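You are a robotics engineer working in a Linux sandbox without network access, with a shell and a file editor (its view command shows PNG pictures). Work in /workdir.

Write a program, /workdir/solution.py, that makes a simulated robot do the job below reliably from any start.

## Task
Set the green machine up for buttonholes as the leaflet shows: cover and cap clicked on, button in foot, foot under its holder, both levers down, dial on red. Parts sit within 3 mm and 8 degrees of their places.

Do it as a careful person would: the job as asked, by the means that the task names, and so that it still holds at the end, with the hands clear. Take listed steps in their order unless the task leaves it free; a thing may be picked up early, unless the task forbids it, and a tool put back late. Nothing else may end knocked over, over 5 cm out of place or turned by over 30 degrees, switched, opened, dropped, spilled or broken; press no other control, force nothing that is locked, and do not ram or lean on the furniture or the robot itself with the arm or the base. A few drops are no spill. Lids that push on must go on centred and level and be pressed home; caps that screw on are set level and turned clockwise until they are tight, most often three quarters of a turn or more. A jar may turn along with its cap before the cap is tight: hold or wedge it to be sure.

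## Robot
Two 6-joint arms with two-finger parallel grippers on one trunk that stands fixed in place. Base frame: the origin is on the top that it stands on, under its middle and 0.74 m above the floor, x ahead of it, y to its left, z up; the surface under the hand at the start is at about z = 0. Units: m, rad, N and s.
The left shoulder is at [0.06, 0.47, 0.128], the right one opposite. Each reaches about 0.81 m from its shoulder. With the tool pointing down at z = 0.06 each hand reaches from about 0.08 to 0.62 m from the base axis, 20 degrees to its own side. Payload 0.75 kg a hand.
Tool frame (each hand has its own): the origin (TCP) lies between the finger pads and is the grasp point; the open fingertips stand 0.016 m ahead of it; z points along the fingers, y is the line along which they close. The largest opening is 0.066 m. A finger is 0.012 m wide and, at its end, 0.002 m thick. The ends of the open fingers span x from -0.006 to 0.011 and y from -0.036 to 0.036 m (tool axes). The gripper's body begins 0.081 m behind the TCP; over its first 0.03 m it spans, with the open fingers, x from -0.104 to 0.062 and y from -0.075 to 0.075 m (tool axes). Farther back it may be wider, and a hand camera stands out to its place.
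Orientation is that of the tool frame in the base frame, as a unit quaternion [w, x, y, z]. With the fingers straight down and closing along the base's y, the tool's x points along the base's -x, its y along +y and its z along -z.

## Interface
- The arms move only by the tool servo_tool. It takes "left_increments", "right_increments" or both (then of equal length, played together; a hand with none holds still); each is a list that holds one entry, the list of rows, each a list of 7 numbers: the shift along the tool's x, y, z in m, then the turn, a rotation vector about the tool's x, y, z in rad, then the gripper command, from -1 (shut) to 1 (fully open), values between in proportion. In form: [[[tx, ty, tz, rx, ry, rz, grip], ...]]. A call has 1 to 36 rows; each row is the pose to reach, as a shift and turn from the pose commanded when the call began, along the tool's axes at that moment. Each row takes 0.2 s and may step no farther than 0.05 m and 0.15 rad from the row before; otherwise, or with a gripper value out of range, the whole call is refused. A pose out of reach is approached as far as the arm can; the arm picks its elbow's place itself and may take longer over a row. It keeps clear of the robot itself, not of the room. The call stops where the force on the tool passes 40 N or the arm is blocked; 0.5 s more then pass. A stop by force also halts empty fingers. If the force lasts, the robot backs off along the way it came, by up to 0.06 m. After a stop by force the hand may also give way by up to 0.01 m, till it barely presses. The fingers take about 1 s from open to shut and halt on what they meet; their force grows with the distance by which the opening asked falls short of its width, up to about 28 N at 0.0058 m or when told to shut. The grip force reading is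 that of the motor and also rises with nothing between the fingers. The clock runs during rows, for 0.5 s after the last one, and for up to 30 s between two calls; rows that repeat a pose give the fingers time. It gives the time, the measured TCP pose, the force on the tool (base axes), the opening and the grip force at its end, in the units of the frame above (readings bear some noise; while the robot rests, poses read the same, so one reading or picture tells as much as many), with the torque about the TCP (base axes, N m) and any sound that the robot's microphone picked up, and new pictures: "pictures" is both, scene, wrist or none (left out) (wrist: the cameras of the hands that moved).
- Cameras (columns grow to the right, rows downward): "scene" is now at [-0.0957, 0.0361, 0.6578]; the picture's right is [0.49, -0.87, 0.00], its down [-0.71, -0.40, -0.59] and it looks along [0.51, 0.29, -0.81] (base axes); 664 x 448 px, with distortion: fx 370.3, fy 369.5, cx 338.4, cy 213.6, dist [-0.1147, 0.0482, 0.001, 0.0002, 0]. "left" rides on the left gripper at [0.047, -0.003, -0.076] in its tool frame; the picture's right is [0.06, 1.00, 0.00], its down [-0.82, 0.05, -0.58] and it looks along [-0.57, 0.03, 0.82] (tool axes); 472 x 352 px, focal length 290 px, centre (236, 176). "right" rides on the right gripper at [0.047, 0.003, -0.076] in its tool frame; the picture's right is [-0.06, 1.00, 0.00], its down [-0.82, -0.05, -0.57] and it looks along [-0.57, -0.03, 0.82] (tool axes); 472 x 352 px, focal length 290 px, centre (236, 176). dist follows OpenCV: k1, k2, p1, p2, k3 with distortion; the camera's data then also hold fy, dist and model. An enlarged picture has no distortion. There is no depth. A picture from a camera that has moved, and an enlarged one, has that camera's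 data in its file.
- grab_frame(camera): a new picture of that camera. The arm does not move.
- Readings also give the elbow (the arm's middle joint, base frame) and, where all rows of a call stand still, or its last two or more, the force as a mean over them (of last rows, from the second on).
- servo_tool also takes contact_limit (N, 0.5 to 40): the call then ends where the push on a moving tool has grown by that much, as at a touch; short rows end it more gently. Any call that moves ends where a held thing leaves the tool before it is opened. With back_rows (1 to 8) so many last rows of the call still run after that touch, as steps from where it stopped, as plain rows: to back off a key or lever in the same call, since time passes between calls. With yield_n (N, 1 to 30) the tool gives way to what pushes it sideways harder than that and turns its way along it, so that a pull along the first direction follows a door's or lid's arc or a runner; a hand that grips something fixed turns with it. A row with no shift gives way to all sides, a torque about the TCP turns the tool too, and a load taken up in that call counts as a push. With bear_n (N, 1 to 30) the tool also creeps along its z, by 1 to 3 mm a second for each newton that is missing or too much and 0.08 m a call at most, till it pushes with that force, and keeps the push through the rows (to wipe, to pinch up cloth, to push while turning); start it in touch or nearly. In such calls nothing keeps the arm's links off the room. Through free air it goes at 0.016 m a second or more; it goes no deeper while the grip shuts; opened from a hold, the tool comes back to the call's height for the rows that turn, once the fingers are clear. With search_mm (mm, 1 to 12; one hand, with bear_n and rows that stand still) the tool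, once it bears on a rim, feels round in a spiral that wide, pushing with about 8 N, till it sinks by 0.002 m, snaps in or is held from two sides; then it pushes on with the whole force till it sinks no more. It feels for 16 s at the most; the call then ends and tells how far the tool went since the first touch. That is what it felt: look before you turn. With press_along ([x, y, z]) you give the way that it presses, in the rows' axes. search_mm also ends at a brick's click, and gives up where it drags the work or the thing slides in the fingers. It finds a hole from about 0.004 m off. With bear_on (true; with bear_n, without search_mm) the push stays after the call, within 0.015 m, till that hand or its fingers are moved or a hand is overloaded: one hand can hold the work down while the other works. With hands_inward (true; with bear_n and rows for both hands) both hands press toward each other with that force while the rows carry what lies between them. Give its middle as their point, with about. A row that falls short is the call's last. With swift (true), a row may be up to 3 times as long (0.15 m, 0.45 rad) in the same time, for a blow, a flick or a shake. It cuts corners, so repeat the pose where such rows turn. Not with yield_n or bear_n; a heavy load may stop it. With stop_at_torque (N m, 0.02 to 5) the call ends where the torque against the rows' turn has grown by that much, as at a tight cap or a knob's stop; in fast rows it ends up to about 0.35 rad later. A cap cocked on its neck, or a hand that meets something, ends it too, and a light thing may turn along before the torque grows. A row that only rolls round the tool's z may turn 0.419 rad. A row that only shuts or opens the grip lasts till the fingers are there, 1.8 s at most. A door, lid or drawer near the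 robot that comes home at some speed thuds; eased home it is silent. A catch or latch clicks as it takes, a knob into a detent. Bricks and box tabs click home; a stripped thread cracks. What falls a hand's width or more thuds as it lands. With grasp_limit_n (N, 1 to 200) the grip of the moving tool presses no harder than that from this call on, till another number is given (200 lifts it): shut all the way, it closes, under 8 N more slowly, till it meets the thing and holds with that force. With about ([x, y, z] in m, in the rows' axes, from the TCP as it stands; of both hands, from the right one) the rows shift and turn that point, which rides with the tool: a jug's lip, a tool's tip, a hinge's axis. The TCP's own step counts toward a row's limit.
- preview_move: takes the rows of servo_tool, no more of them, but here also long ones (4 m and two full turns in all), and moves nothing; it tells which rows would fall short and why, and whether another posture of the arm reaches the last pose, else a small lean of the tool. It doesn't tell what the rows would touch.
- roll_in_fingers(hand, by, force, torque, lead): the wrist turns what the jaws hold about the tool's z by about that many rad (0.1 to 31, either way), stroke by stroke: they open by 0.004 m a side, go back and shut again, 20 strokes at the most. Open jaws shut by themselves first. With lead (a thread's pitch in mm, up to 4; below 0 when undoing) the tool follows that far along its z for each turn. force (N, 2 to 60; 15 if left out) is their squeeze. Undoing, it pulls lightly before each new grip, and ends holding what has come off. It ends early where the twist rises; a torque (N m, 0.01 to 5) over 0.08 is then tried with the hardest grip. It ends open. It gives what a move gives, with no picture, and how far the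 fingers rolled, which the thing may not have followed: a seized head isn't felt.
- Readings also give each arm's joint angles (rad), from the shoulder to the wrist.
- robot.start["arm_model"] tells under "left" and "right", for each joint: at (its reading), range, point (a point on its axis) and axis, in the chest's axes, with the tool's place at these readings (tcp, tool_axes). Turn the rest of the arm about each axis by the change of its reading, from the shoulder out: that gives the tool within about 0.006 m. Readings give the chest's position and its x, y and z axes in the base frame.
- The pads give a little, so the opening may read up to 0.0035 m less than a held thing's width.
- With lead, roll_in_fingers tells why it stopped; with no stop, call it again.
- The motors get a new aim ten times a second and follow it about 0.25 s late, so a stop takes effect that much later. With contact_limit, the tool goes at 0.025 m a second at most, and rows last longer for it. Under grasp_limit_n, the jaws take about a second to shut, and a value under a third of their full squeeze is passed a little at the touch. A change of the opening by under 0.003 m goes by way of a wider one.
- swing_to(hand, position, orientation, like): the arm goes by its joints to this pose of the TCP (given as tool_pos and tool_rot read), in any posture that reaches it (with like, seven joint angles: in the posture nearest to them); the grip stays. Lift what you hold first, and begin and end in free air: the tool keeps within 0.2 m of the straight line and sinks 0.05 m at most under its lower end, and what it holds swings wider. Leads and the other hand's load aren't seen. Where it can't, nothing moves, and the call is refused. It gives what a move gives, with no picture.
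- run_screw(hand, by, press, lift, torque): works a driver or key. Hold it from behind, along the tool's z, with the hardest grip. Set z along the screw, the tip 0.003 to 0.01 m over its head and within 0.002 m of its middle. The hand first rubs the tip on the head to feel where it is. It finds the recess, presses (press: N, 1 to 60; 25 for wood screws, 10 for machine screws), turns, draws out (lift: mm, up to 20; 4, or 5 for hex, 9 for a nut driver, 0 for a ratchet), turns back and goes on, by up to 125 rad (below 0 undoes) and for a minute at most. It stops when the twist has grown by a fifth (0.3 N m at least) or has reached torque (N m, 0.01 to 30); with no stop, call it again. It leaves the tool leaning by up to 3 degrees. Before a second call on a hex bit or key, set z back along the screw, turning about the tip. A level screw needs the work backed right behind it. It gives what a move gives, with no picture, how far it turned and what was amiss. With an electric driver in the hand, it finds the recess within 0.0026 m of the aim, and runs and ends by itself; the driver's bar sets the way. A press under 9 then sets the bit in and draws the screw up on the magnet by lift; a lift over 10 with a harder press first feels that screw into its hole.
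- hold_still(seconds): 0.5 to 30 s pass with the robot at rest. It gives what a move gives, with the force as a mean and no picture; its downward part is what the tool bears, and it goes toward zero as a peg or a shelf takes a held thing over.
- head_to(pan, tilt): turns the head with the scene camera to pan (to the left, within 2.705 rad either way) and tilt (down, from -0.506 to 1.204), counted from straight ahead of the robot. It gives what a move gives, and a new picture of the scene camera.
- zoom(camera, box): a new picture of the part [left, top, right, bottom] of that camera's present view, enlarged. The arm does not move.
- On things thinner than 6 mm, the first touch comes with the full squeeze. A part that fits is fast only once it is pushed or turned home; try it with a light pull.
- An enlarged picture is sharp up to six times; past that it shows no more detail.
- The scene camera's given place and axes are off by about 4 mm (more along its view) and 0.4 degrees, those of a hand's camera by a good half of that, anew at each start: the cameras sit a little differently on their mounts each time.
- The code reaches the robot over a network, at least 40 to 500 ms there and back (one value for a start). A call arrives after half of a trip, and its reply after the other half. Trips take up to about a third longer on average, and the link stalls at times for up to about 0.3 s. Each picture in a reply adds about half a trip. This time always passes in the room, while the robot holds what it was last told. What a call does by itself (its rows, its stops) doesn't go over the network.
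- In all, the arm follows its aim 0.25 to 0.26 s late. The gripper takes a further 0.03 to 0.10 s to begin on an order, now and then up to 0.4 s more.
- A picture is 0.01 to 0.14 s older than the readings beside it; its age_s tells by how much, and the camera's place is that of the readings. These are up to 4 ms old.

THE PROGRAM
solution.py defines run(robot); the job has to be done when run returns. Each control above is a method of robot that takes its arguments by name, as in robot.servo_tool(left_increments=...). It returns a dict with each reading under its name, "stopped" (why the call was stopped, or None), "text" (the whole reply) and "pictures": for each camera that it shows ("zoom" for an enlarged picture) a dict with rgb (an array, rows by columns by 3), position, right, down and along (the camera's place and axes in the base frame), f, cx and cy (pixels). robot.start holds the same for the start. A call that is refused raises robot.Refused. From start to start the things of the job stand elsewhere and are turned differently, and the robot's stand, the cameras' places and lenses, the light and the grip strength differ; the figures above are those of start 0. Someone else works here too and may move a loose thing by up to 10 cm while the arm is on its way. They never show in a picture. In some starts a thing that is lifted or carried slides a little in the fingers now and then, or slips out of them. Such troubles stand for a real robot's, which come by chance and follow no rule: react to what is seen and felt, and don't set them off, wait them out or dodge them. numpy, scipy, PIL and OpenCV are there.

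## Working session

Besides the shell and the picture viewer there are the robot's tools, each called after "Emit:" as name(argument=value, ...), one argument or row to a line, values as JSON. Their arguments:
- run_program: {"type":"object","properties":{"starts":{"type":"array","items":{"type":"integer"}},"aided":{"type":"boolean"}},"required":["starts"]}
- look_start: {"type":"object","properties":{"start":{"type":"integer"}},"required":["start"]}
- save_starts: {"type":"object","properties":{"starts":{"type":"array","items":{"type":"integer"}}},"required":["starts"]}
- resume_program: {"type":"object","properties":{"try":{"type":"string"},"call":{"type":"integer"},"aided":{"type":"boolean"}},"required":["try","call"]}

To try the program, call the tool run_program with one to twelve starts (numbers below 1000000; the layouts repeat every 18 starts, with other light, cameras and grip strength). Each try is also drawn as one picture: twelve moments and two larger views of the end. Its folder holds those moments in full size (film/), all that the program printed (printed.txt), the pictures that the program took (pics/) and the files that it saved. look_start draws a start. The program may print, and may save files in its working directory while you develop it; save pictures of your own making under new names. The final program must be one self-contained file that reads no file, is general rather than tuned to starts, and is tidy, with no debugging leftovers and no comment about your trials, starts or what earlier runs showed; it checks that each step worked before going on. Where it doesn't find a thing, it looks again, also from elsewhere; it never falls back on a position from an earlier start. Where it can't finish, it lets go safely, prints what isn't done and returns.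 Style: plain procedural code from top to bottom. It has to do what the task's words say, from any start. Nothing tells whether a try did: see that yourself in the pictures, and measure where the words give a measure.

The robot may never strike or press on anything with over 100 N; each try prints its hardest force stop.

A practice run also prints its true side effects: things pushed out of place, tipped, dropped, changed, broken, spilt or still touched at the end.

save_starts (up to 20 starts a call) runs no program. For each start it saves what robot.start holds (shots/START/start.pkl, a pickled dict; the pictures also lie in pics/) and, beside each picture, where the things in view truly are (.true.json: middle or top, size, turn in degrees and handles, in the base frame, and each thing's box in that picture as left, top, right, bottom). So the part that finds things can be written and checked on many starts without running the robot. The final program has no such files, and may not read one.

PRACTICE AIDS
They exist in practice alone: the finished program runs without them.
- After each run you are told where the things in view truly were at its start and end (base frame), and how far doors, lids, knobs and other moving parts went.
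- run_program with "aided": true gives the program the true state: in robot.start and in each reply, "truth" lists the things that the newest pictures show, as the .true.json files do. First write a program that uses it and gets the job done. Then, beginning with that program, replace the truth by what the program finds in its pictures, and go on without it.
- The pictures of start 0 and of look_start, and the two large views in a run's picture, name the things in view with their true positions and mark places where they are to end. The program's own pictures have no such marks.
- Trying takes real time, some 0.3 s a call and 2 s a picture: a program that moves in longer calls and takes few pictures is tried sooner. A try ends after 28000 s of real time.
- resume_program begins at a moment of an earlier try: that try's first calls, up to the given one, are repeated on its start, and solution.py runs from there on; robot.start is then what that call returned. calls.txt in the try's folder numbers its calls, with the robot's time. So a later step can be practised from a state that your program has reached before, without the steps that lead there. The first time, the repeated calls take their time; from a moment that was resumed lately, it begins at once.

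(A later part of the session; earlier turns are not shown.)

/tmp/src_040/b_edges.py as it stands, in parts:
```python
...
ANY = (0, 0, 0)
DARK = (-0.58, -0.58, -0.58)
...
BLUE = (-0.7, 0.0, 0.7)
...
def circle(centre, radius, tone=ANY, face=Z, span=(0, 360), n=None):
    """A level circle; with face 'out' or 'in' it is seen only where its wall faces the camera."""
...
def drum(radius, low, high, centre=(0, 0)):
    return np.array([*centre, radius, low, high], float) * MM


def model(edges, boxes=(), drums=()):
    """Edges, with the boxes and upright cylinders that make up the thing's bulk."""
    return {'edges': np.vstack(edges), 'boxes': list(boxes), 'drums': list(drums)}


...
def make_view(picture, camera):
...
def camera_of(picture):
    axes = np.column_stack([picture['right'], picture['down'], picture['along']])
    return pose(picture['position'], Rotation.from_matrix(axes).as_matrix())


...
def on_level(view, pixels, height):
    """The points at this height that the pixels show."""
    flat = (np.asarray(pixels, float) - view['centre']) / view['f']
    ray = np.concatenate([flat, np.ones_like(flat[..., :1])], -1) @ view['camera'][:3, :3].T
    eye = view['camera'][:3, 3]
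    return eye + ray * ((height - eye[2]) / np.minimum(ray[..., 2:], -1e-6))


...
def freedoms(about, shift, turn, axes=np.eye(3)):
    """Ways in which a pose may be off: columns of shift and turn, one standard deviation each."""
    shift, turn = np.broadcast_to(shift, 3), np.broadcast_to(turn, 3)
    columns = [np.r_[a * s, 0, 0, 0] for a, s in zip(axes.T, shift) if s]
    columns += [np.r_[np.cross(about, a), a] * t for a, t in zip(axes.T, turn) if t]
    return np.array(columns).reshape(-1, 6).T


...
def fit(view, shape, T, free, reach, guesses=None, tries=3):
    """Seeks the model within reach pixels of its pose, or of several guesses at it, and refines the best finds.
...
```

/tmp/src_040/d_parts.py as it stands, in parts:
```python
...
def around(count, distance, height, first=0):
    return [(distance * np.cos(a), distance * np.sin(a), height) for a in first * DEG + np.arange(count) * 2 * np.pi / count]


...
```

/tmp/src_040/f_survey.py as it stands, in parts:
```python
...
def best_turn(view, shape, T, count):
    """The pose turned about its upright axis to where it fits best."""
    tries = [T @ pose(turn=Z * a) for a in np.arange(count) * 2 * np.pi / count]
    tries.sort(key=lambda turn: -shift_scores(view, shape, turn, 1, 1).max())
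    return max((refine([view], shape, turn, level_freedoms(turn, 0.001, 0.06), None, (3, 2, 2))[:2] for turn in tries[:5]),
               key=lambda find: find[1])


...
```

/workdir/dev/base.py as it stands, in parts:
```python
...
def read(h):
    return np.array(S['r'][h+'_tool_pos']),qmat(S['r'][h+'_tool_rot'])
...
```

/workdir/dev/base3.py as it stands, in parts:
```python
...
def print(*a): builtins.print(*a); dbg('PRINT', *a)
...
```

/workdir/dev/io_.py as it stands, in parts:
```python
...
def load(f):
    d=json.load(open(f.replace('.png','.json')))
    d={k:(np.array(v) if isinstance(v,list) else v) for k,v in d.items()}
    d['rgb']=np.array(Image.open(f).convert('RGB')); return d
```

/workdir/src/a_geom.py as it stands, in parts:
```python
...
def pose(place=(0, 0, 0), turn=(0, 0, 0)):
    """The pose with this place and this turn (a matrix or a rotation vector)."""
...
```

View /workdir/runs/040_start50/film.png

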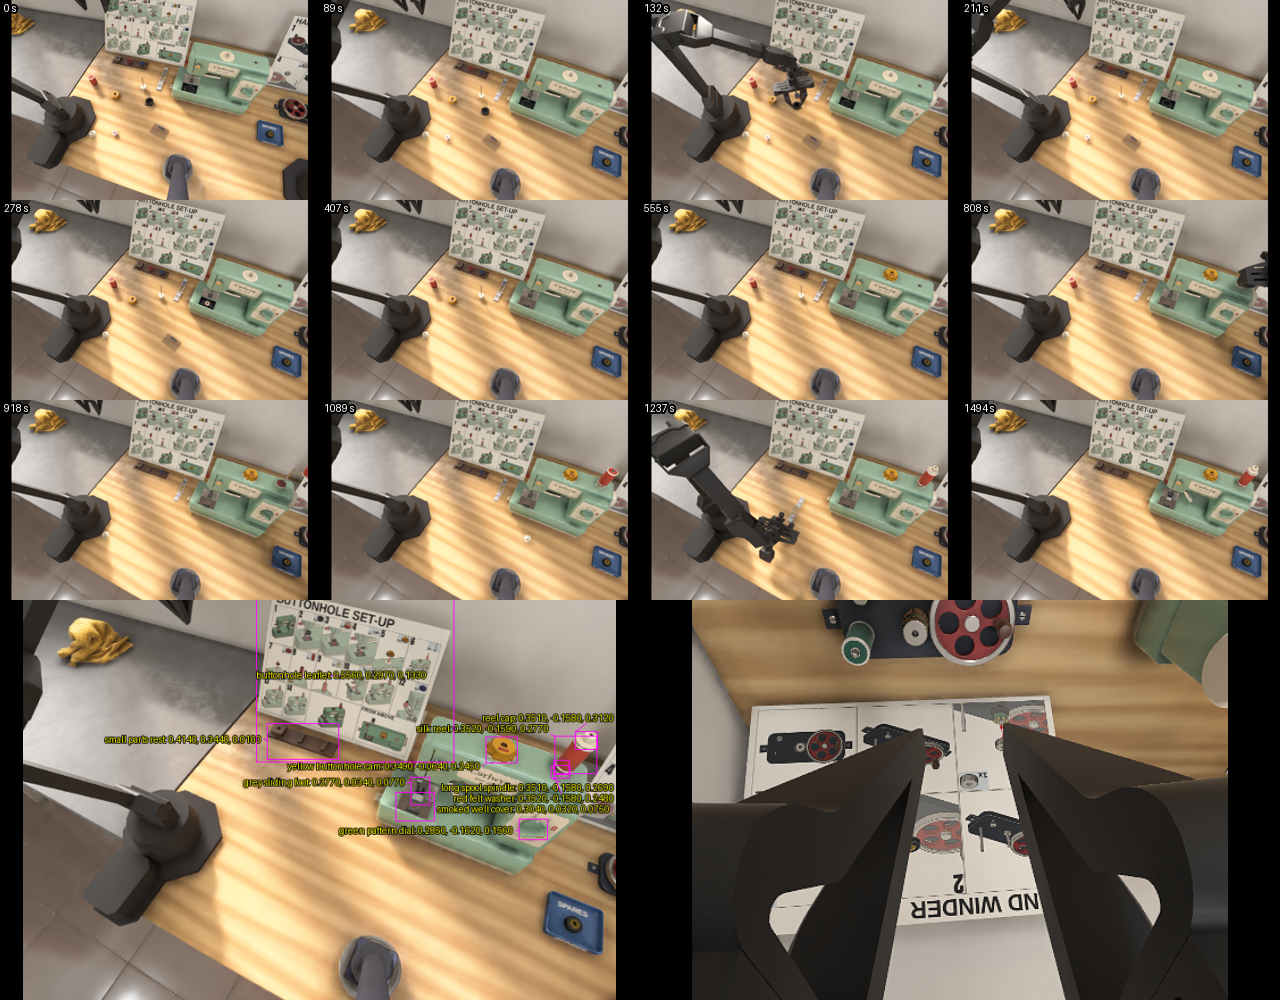

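```bash
cd /workdir; grep -n "swing_to" runs/040_start50/calls.txt runs/040_start53/calls.txt; awk '$2>918 && $2<1095' runs/040_start50/calls.txt | awk '{printf "%s:%s:%s ", $1,$2,$4}'; echo; ls runs/040_start50/pics | sed -n 1,400p | grep png | tr '\n' ' ' | cut -c1-3500
```

```text
runs/040_start50/calls.txt:484:484 999.1 s swing_to
runs/040_start53/calls.txt:89:89 276.9 s swing_to
runs/040_start53/calls.txt:94:94 289.1 s swing_to
444:918.3:grab_frame 445:922.1:servo_tool 446:923.7:servo_tool 447:923.9:grab_frame 448:926.8:servo_tool 449:928.4:servo_tool 450:930.9:servo_tool 451:932.5:servo_tool 452:934.4:servo_tool 453:936.4:servo_tool 454:937.8:servo_tool 455:939.0:servo_tool 456:940.1:servo_tool 457:942.3:servo_tool 458:944.7:servo_tool 459:944.9:grab_frame 460:952.6:servo_tool 461:955.6:servo_tool 462:956.8:head_to 463:957.2:zoom 464:957.6:zoom 465:957.9:zoom 466:958.3:zoom 467:967.4:servo_tool 468:967.6:grab_frame 469:969.7:servo_tool 470:970.0:grab_frame 471:971.4:servo_tool 472:972.9:servo_tool 473:974.5:servo_tool 474:975.9:servo_tool 475:977.2:servo_tool 476:978.4:servo_tool 477:979.7:servo_tool 478:981.5:servo_tool 479:983.3:servo_tool 480:983.5:grab_frame 481:993.7:servo_tool 482:994.0:grab_frame 483:998.1:servo_tool 484:999.1:swing_to 485:999.3:grab_frame 486:1016.9:servo_tool 487:1018.5:servo_tool 488:1020.2:servo_tool 489:1021.3:servo_tool 490:1023.5:servo_tool 491:1025.8:servo_tool 492:1026.1:grab_frame 493:1031.4:servo_tool 494:1032.7:head_to 495:1033.0:zoom 496:1033.4:zoom 497:1033.8:zoom 498:1034.1:zoom 499:1040.8:servo_tool 500:1041.0:grab_frame 501:1043.1:servo_tool 502:1043.3:grab_frame 503:1044.7:servo_tool 504:1046.1:servo_tool 505:1047.6:servo_tool 506:1049.2:servo_tool 507:1050.6:servo_tool 508:1052.1:servo_tool 509:1053.9:servo_tool 510:1055.1:servo_tool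 511:1056.8:servo_tool 512:1058.6:servo_tool 513:1058.8:grab_frame 514:1070.2:servo_tool 515:1070.5:grab_frame 516:1072.6:servo_tool 517:1074.5:servo_tool 518:1076.5:servo_tool 519:1078.7:servo_tool 520:1081.0:servo_tool 521:1081.3:grab_frame 522:1089.5:servo_tool 
000_left.png 000_right.png 000_scene.png 001_scene.png 002_zoom.png 004_zoom.png 005_zoom.png 006_zoom.png 007_zoom.png 011_right.png 015_right.png 021_left.png 025_left.png 028_scene.png 029_zoom.png 030_zoom.png 031_zoom.png 032_zoom.png 035_left.png 037_left.png 054_left.png 057_left.png 064_left.png 068_left.png 070_left.png 082_left.png 084_left.png 088_left.png 103_left.png 107_scene.png 108_zoom.png 109_zoom.png 110_zoom.png 111_zoom.png 113_left.png 115_left.png 128_left.png 130_left.png 134_left.png 142_left.png 145_scene.png 146_zoom.png 147_zoom.png 148_zoom.png 149_zoom.png 151_left.png 153_left.png 171_left.png 174_left.png 182_left.png 184_left.png 186_left.png 198_left.png 200_left.png 203_left.png 214_left.png 229_scene.png 230_zoom.png 231_zoom.png 232_zoom.png 233_zoom.png 235_left.png 237_left.png 250_left.png 252_left.png 260_left.png 263_left.png 265_left.png 276_left.png 281_left.png 284_left.png 299_left.png 302_scene.png 303_zoom.png 304_zoom.png 305_zoom.png 306_zoom.png 308_left.png 310_left.png 323_left.png 326_left.png 333_left.png 337_right.png 339_right.png 349_right.png 353_right.png 356_right.png 367_right.png 370_scene.png 371_zoom.png 372_zoom.png 373_zoom.png 374_zoom.png 377_left.png 379_left.png 388_left.png 392_left.png 399_left.png 403_right.png 405_right.png 417_right.png 420_right.png 423_right.png 436_right.png 439_scene.png 440_zoom.png 441_zoom.png 442_zoom.png 443_zoom.png 445_left.png 447_left.png 460_left.png 462_left.png 470_left.png 473_right.png 475_right.png 485_right.png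 488_right.png 491_right.png 503_right.png 506_scene.png 507_zoom.png 508_zoom.png 509_zoom.png 510_zoom.png 512_left.png 514_left.png 524_left.png 526_left.png 529_left.png 537_left.png 539_scene.png 540_zoom.png 541_zoom.png 542_zoom.png 543_zoom.png 545_left.png 547_left.png 558_left.png 560_left.png 566_left.png 570_right.png 572_right.png 583_right.png 586_right.png 589_right.png 601_right.png 611_scene.png 612_zoom.png 613_zoom.png 614_zoom.png 615_zoom.png 618_left.png 620_left.png 629_left.png 632_left.png 638_left.png 641_left.png 644_left.png 656_left.png 658_left.png 661_left.png 665_left.png 675_left.png 679_left.png 687_left.png 692_left.png 694_left.png 702_left.png 704_scene.png 705_zoom.png 706_zoom.png 707_zoom.png 708_zoom.png 711_left.png 713_left.png 720_left.png 723_left.png 725_left.png 737_left.png 746_left.png 750_left.png 752_left.png 758_left.png 762_right.png 771_right.png 
```

```bash
cd /workdir; awk '$2<900' runs/040_start53/calls.txt | awk '{printf "%s:%s:%s ", $1,$2,substr($4,1,5)}' | cut -c1-4200; echo; cat runs/040_start53/pics/012*.json | head -c 900; cat dev/mont.py
```

```text
1:1.5:head_ 2:8.2:zoom 3:8.9:zoom 4:9.6:zoom 5:10.3:zoom 6:11.1:zoom 7:47.3:servo 8:51.1:servo 9:51.5:grab_ 10:60.5:servo 11:62.5:servo 12:63.0:grab_ 13:68.7:servo 14:75.0:servo 15:78.6:servo 16:79.2:grab_ 17:86.5:servo 18:88.5:servo 19:89.0:grab_ 20:95.4:servo 21:96.9:head_ 22:97.9:zoom 23:98.6:zoom 24:99.3:zoom 25:100.0:zoom 26:105.8:servo 27:106.3:grab_ 28:114.9:servo 29:116.4:head_ 30:117.2:zoom 31:118.0:zoom 32:118.7:zoom 33:119.4:zoom 34:129.5:servo 35:130.1:grab_ 36:134.0:servo 37:134.5:grab_ 38:139.6:servo 39:140.1:grab_ 40:144.8:servo 41:145.5:grab_ 42:153.5:servo 43:160.2:servo 44:163.6:servo 45:164.2:grab_ 46:172.9:servo 47:174.8:servo 48:175.4:grab_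 49:180.4:servo 50:186.6:servo 51:190.2:servo 52:190.8:grab_ 53:198.0:servo 54:199.8:servo 55:200.3:grab_ 56:206.7:servo 57:208.3:head_ 58:209.0:zoom 59:209.8:zoom 60:210.4:zoom 61:211.4:zoom 62:219.7:servo 63:220.1:grab_ 64:224.9:servo 65:225.4:grab_ 66:230.3:servo 67:230.9:grab_ 68:235.6:servo 69:236.2:grab_ 70:241.1:servo 71:241.6:grab_ 72:245.3:servo 73:245.8:grab_ 74:250.5:servo 75:251.1:grab_ 76:254.5:servo 77:255.1:grab_ 78:258.3:servo 79:260.2:servo 80:261.8:servo 81:263.4:servo 82:265.2:servo 83:267.0:servo 84:268.6:servo 85:270.1:servo 86:271.6:servo 87:273.8:servo 88:275.5:servo 89:276.9:swing 90:277.4:grab_ 91:283.2:servo 92:283.7:grab_ 93:287.8:servo 94:289.1:swing 95:289.5:grab_ 96:298.7:servo 97:304.8:servo 98:306.8:servo 99:308.8:servo 100:310.3:servo 101:312.5:servo 102:314.9:servo 103:317.6:servo 104:318.1:grab_ 105:324.1:servo 106:325.6:head_ 107:326.3:zoom 108:327.1:zoom 109:327.8:zoom 110:328.6:zoom 111:335.1:servo 112:335.5:grab_ 113:339.6:servo 114:340.1:grab_ 115:343.1:servo 116:344.9:servo 117:346.7:servo 118:348.3:servo 119:349.8:servo 120:351.4:servo 121:353.5:servo 122:355.5:servo 123:356.1:grab_ 124:361.6:servo 125:362.1:grab_ 126:364.7:servo 127:366.6:servo 128:368.1:servo 129:370.4:servo 130:373.0:servo 131:375.7:servo 132:376.3:grab_ 133:384.0:servo 134:386.9:servo 135:387.3:grab_ 136:390.8:servo 137:391.3:grab_ 138:394.1:servo 139:395.7:servo 140:397.3:servo 141:399.1:servo 142:400.9:servo 143:402.5:servo 144:404.9:servo 145:406.9:servo 146:408.9:servo 147:409.4:grab_ 148:414.7:servo 149:415.2:grab_ 150:417.9:servo 151:420.0:servo 152:420.5:grab_ 153:423.1:servo 154:425.0:servo 155:427.4:servo 156:429.4:servo 157:431.9:servo 158:434.6:servo 159:435.2:grab_ 160:444.3:servo 161:446.5:servo 162:448.0:head_ 163:448.8:zoom 164:449.6:zoom 165:450.3:zoom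 166:451.1:zoom 167:457.7:servo 168:458.2:grab_ 169:461.9:servo 170:462.4:grab_ 171:465.4:servo 172:467.1:servo 173:468.9:servo 174:470.7:servo 175:472.6:servo 176:474.1:servo 177:476.2:servo 178:478.4:servo 179:478.9:grab_ 180:487.6:servo 181:495.3:servo 182:495.8:grab_ 183:498.8:servo 184:500.6:servo 185:501.1:grab_ 186:503.9:servo 187:505.8:servo 188:507.6:servo 189:510.1:servo 190:518.0:servo 191:520.2:servo 192:522.4:servo 193:525.0:servo 194:525.6:grab_ 195:533.9:servo 196:536.4:servo 197:537.9:head_ 198:538.7:zoom 199:539.5:zoom 200:540.3:zoom 201:541.0:zoom 202:547.5:servo 203:548.0:grab_ 204:550.5:servo 205:551.0:grab_ 206:553.3:servo 207:555.1:servo 208:556.9:servo 209:558.9:servo 210:560.5:servo 211:561.9:servo 212:564.0:servo 213:565.8:servo 214:567.7:servo 215:569.8:servo 216:570.4:grab_ 217:576.5:servo 218:577.0:grab_ 219:579.3:servo 220:581.0:servo 221:583.1:servo 222:585.5:servo 223:587.8:servo 224:590.5:servo 225:591.0:grab_ 226:595.0:servo 227:595.6:grab_ 228:598.0:servo 229:598.5:grab_ 230:600.4:servo 231:601.9:servo 232:603.8:servo 233:605.6:servo 234:607.2:servo 235:609.1:servo 236:610.9:servo 237:612.5:servo 238:614.6:servo 239:616.6:servo 240:617.1:grab_ 241:622.0:servo 242:622.6:grab_ 243:625.3:servo 244:627.1:servo 245:627.6:grab_ 246:630.1:servo 247:631.8:servo 248:633.6:servo 249:635.9:servo 250:643.7:servo 251:646.3:servo 252:648.6:servo 253:651.3:servo 254:651.8:grab_ 255:654.2:servo 256:656.6:servo 257:658.3:servo 258:660.0:servo 259:661.9:servo 260:664.1:servo 261:666.3:servo 262:668.1:servo 263:670.4:servo 264:677.6:servo 265:680.1:servo 266:681.7:head_ 267:682.4:zoom 268:683.1:zoom 269:683.9:zoom 270:684.6:zoom 271:690.9:servo 272:691.4:grab_ 273:695.8:servo 2

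import sys,glob
from PIL import Image, ImageDraw
def mont(files,out,cols=3,w=None):
    ims=[Image.open(f).convert('RGB') for f in files]
    if w: ims=[i.resize((w,int(i.height*w/i.width)),Image.LANCZOS) for i in ims]
    W=max(i.width for i in ims);H=max(i.height for i in ims)
    cols=min(cols,len(ims))
    M=Image.new('RGB',(W*cols,H*((len(ims)+cols-1)//cols)))
    for k,(i,f) in enumerate(zip(ims,files)):
        ImageDraw.Draw(i).text((3,3),f.split('/')[-1],fill=(255,255,0))
        M.paste(i,(W*(k%cols),H*(k//cols)))
    M.save(out)
if __name__=='__main__':
    a=sys.argv[1:]
    cols=int(a[0]); w=int(a[1]) or None
    mont(a[2:],'/workdir/pics/m.png',cols,w)cat: 'runs/040_start53/pics/012*.json': No such file or directory
```

```bash
cd /workdir; P=runs/040_start50/pics; Q=runs/040_start53/pics; ls $Q | grep png | head -64 | tr '\n' ' '; python dev/mont.py 3 400 $P/512_left.png $P/514_left.png $P/524_left.png $P/526_left.png $P/529_left.png $P/537_left.png; python - <<'E'
import json
for n in (512,514,524,526,529,537):
    try:
        d=json.load(open(f'/workdir/runs/040_start50/pics/{n}_left.json')); print(n,d)
    except Exception as e: print(e)
E
```

```text
000_left.png 000_right.png 000_scene.png 001_scene.png 002_zoom.png 004_zoom.png 005_zoom.png 006_zoom.png 007_zoom.png 011_right.png 015_right.png 021_left.png 025_left.png 028_scene.png 029_zoom.png 030_zoom.png 031_zoom.png 032_zoom.png 035_left.png 038_scene.png 039_zoom.png 040_zoom.png 041_zoom.png 042_zoom.png 045_left.png 047_left.png 050_left.png 052_left.png 058_right.png 062_right.png 067_left.png 071_left.png 073_scene.png 074_zoom.png 075_zoom.png 076_zoom.png 077_zoom.png 080_left.png 082_left.png 084_left.png 087_left.png 089_left.png 091_left.png 094_left.png 096_left.png 110_left.png 113_left.png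 116_left.png 127_left.png 129_scene.png 130_zoom.png 131_zoom.png 132_zoom.png 133_zoom.png 135_left.png 137_left.png 147_left.png 150_left.png 157_left.png 161_left.png 163_left.png 174_left.png 176_left.png 179_left.png 512 {'position': [0.0275, 0.2879, 0.1417], 'right': [0.984, -0.1607, 0.0776], 'down': [-0.147, -0.9765, -0.1573], 'along': [0.1011, 0.1434, -0.9845], 'f': 289.9, 'cx': 236.0, 'cy': 176.0, 'age_s': 0.115}
514 {'position': [0.0276, 0.3046, 0.1225], 'right': [0.9861, -0.1537, 0.0629], 'down': [-0.1411, -0.9752, -0.171], 'along': [0.0875, 0.1597, -0.9833], 'f': 289.9, 'cx': 236.0, 'cy': 176.0, 'age_s': 0.117}
524 {'position': [0.0311, 0.319, 0.1367], 'right': [0.9859, -0.1549, 0.0626], 'down': [-0.1422, -0.9748, -0.1717], 'along': [0.0877, 0.1603, -0.9831], 'f': 289.9, 'cx': 236.0, 'cy': 176.0, 'age_s': 0.118}
526 {'position': [0.1706, -0.0009, 0.1387], 'right': [-0.6179, -0.786, 0.0215], 'down': [-0.7737, 0.6029, -0.1949], 'along': [0.1402, -0.137, -0.9806], 'f': 289.9, 'cx': 236.0, 'cy': 176.0, 'age_s': 0.114}
529 {'position': [0.1341, 0.007, 0.1329], 'right': [-0.6872, -0.7263, -0.0147], 'down': [-0.6204, 0.5973, -0.5083], 'along': [0.378, -0.3401, -0.8611], 'f': 289.9, 'cx': 236.0, 'cy': 176.0, 'age_s': 0.134}
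537 {'position': [0.2418, 0.3072, 0.1473], 'right': [0.9875, -0.1523, 0.0413], 'down': [-0.1429, -0.9741, -0.1752], 'along': [0.0669, 0.1671, -0.9836], 'f': 289.9, 'cx': 236.0, 'cy': 176.0, 'age_s': 0.111}
```

View /workdir/pics/m.png

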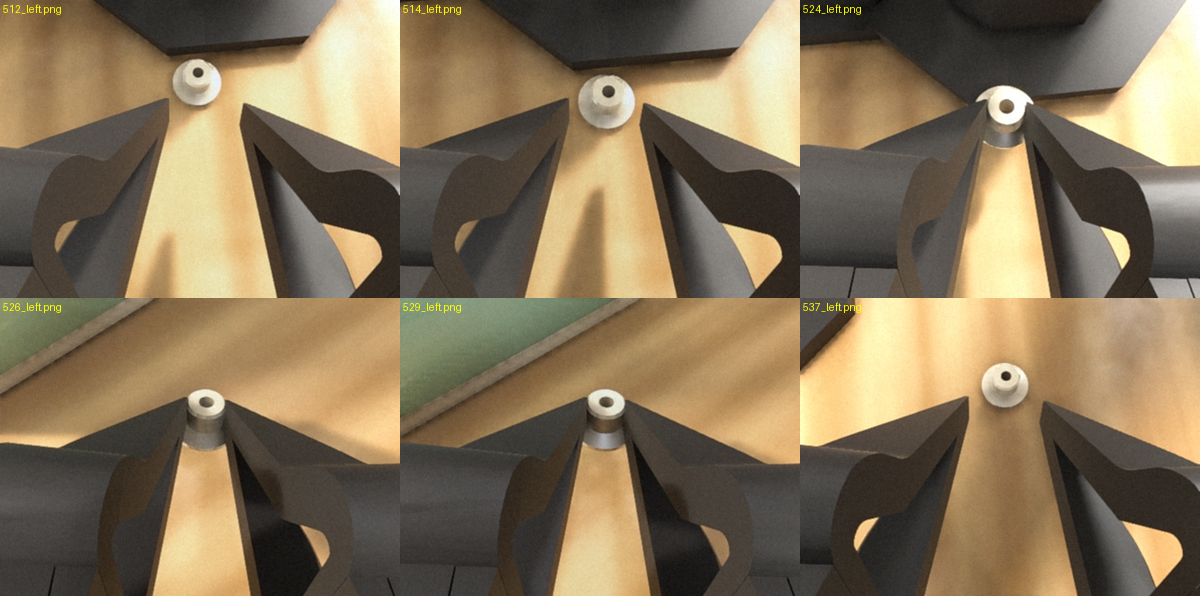

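```bash
cd /workdir; Q=runs/040_start53/pics; python dev/mont.py 3 400 $Q/035_left.png $Q/094_left.png $Q/096_left.png $Q/110_left.png $Q/113_left.png $Q/116_left.png $Q/127_left.png $Q/135_left.png $Q/147_left.png; python - <<'E'
import json,numpy as np
for n in (35,94,96,110,113,116,127,135,137,147,150,157):
    d=json.load(open(f'/workdir/runs/040_start53/pics/{n:03d}_left.json')); z=0.82*np.array(d['along'])-0.57*np.array(d['down']); print(n,d['position'],z.round(2),'lean',round(np.degrees(np.arccos(-z[2]/np.linalg.norm(z)))))
E
```

```text
35 [0.0859, 0.2848, 0.1454] [-0.19  0.61 -0.77] lean 40
94 [-0.0241, 0.3157, 0.1404] [ 0.35  0.61 -0.71] lean 44
96 [-0.0146, 0.3307, 0.1231] [ 0.34  0.61 -0.71] lean 45
110 [-0.0088, 0.3422, 0.1213] [ 0.34  0.59 -0.73] lean 43
113 [0.1518, 0.2913, 0.1315] [ 0.69  0.11 -0.72] lean 44
116 [0.1311, 0.2841, 0.1147] [ 0.83  0.1  -0.55] lean 57
127 [0.2536, 0.3704, 0.1467] [-0.4  -0.55 -0.73] lean 43
135 [0.2009, 0.3274, 0.157] [-0.14  0.16 -0.98] lean 12
137 [0.1973, 0.3397, 0.1266] [-0.11  0.18 -0.98] lean 12
147 [0.1962, 0.3419, 0.1374] [-0.1   0.18 -0.98] lean 12
150 [0.1679, 0.2504, 0.1385] [-0.2  -0.05 -0.98] lean 12
157 [0.1733, 0.2564, 0.1506] [-0.2  -0.06 -0.98] lean 12
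```

View /workdir/pics/m.png

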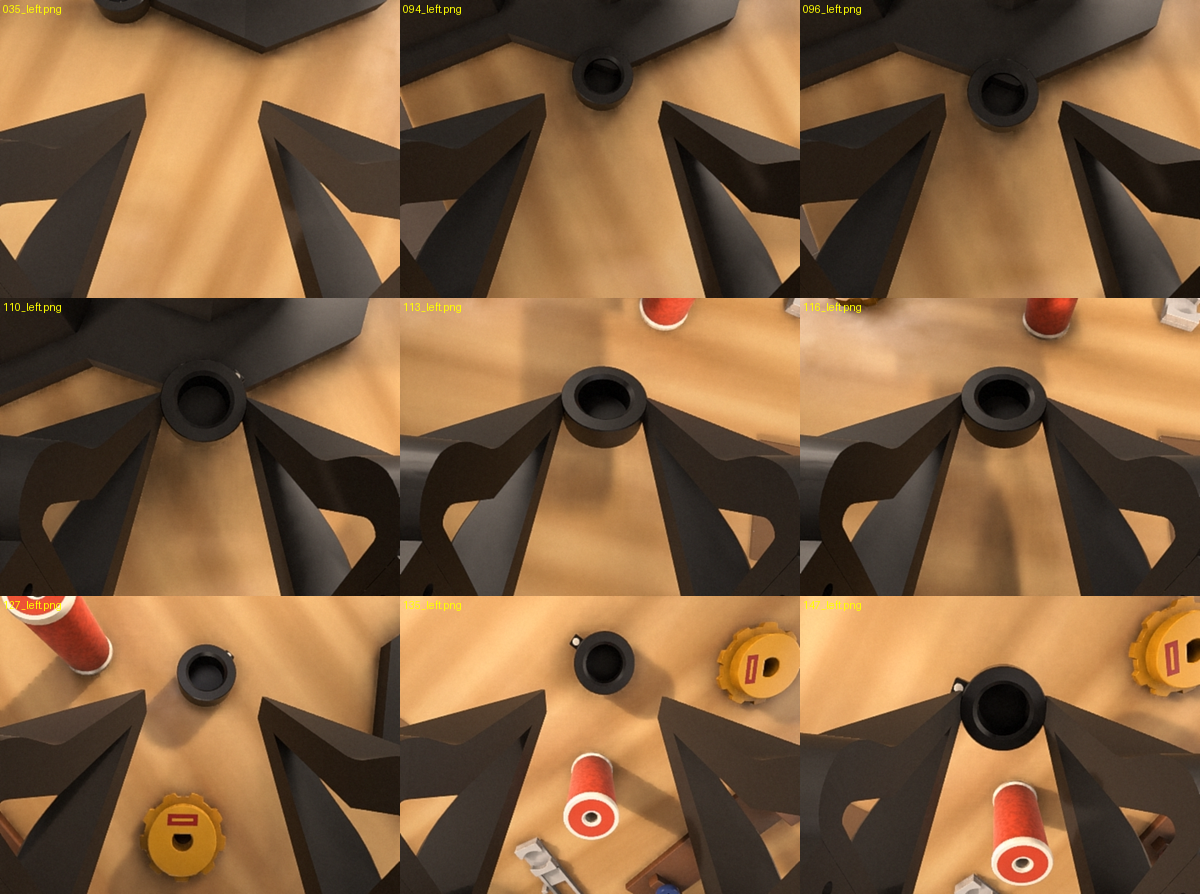

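```bash
cd /workdir; Q=runs/040_start61/pics; ls $Q | grep png | tail -62 | tr '\n' ' '
```

```text
507_left.png 509_left.png 520_left.png 522_left.png 529_left.png 531_left.png 534_left.png 543_left.png 545_left.png 547_left.png 551_left.png 558_left.png 562_left.png 567_right.png 576_right.png 579_scene.png 580_zoom.png 581_zoom.png 582_zoom.png 583_zoom.png 586_left.png 588_left.png 595_left.png 598_left.png 600_left.png 604_left.png 613_left.png 618_left.png 620_left.png 622_scene.png 623_zoom.png 624_zoom.png 625_zoom.png 626_zoom.png 628_left.png 630_left.png 632_left.png 634_left.png 636_left.png 638_left.png 640_left.png 644_right.png 648_right.png 652_left.png 655_left.png 657_left.png 660_scene.png 661_zoom.png 662_zoom.png 663_zoom.png 664_zoom.png 666_left.png 668_left.png 670_left.png 672_left.png 674_left.png 676_left.png 678_left.png 680_left.png 688_left.png 693_right.png 703_right.png 
```

```bash
cd /workdir; Q=runs/040_start61/pics; python dev/mont.py 3 472 $Q/604_left.png $Q/613_left.png $Q/618_left.png $Q/620_left.png $Q/657_left.png $Q/680_left.png
```

```text
(no output)
```

View /workdir/pics/m.png

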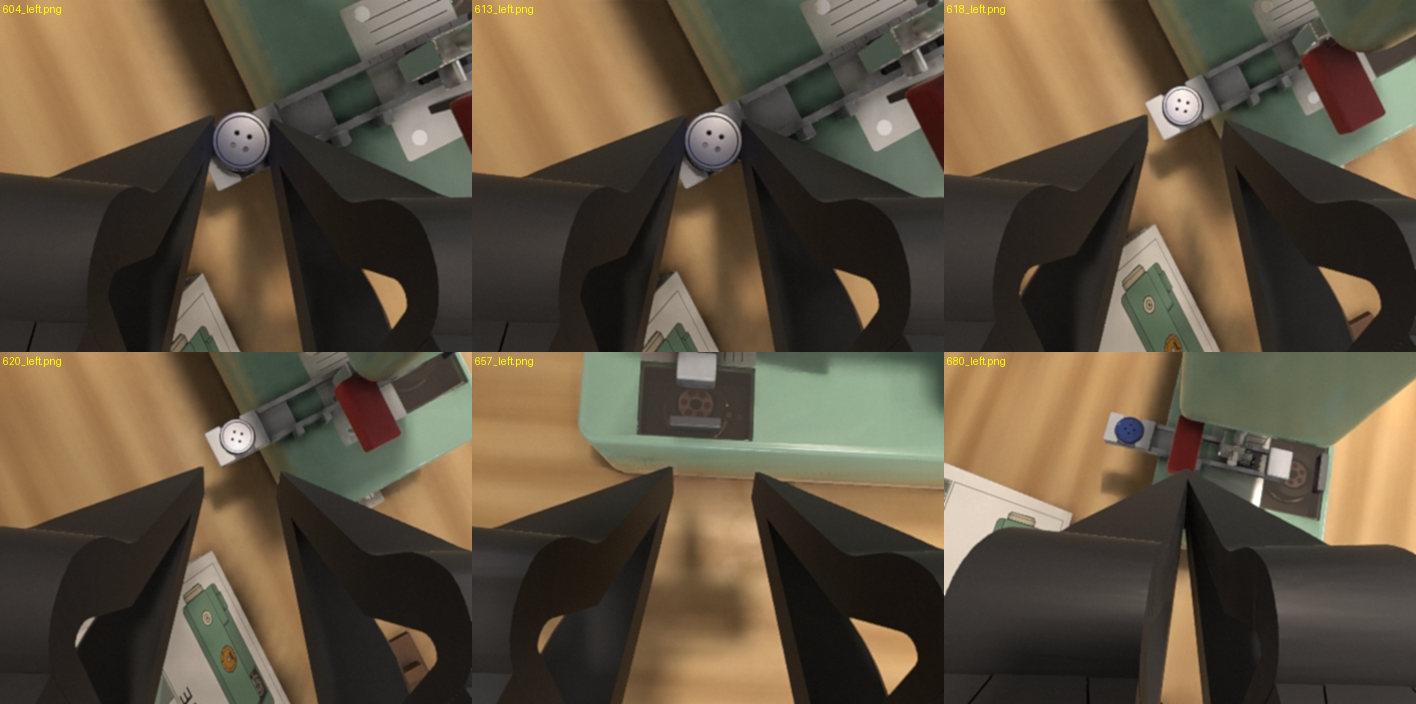

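```bash
cd /workdir; cat dev/ed.py; cat > dev/gl.py <<'E'
import sys,glob,json,re,numpy as np,cv2
exec(''.join(open(f).read() for f in sorted(glob.glob('/workdir/src/[a-y]_*.py'))))
def load(f):
    d=json.load(open(f[:-4]+'.json')); d['rgb']=cv2.imread(f)[...,::-1].copy(); return d
def variant(tone):
    return model([circle((0, 0, 3), 9.95, tone), circle((0, 0, 5), 8)] + [circle(c, 0.9, DARK, n=6) for c in around(4, 3.1, 4, 45)], drums=[drum(10, 0, 4.5)])
for f,px in (('618',(238,105)),('620',(238,86)),('657',(223,50)),('680',(185,78)),('618',(290,88)),('618',(330,68))):
    p=load(f'/workdir/runs/040_start61/pics/{f}_left.png'); v=make_view(p,camera_of(p))
    T=pose(on_level(v,px,0.080)-0.005*Z)
    out=[]
    for tone in (BLUE,ANY,DARK):
        sh=variant(tone)
        F,m=fit(v,sh,T,freedoms(T[:3,3],(0.0015,0.0015,0.004),(0.02,0.02,0.04)),16)[:2]
        F2,m2=best_turn(v,sh,F,72)
        out.append((round(m,2),round(m2,2),((F2-T)[:3,3]*1000).round(1).tolist()))
    print(f,px,out)
E
python dev/gl.py
```

```text
def sub(f, old, new, count=1):
    p='/workdir/src/'+f if '/' not in f else f; s=open(p).read()
    assert s.count(old)>=1, (f, old[:60])
    assert count!=1 or s.count(old)==1, (f, 'many', old[:60])
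    open(p,'w').write(s.replace(old,new))
def func(f, name, new):
    import re
    p='/workdir/src/'+f if '/' not in f else f; s=open(p).read()
    m=re.search(r'^def %s\(.*?(?=^\S|\Z)'%name, s[s.index('def %s('%name):].replace('def %s('%name,'def %s('%name,1), re.S|re.M)
    a=s.index('\ndef %s('%name)+1; m=re.search(r'\n+(?=\S)|\n*\Z', s[a:]); b=a+m.start()
    open(p,'w').write(s[:a]+new.strip('\n')+s[b:])
618 (238, 105) [(0.32, 0.33, [-0.3, -1.3, 4.1]), (0.5, 0.66, [-0.2, 0.2, -1.2]), (0.35, 0.37, [-2.2, 1.2, 0.6])]
620 (238, 86) [(0.32, 0.35, [0.1, -2.4, 5.8]), (0.48, 0.7, [0.4, -0.6, 3.0]), (0.33, 0.33, [1.0, 0.4, -1.5])]
657 (223, 50) [(0.23, 0.24, [0.0, -0.4, -0.3]), (0.39, 0.4, [-0.9, 0.2, -2.1]), (0.38, 0.41, [0.0, -0.5, -0.3])]
680 (185, 78) [(0.5, 0.68, [-0.1, -0.3, 2.6]), (0.51, 0.6, [0.2, -0.4, 3.4]), (0.4, 0.51, [-0.1, -0.6, 3.2])]
618 (290, 88) [(0.18, 0.19, [-0.0, 0.6, -0.3]), (0.33, 0.33, [0.6, -1.3, 1.0]), (0.28, 0.29, [1.4, 0.9, -3.7])]
618 (330, 68) [(0.2, 0.25, [1.4, 0.3, -4.3]), (0.31, 0.34, [1.4, 0.2, -4.9]), (0.26, 0.3, [1.4, 0.2, -4.9])]
```

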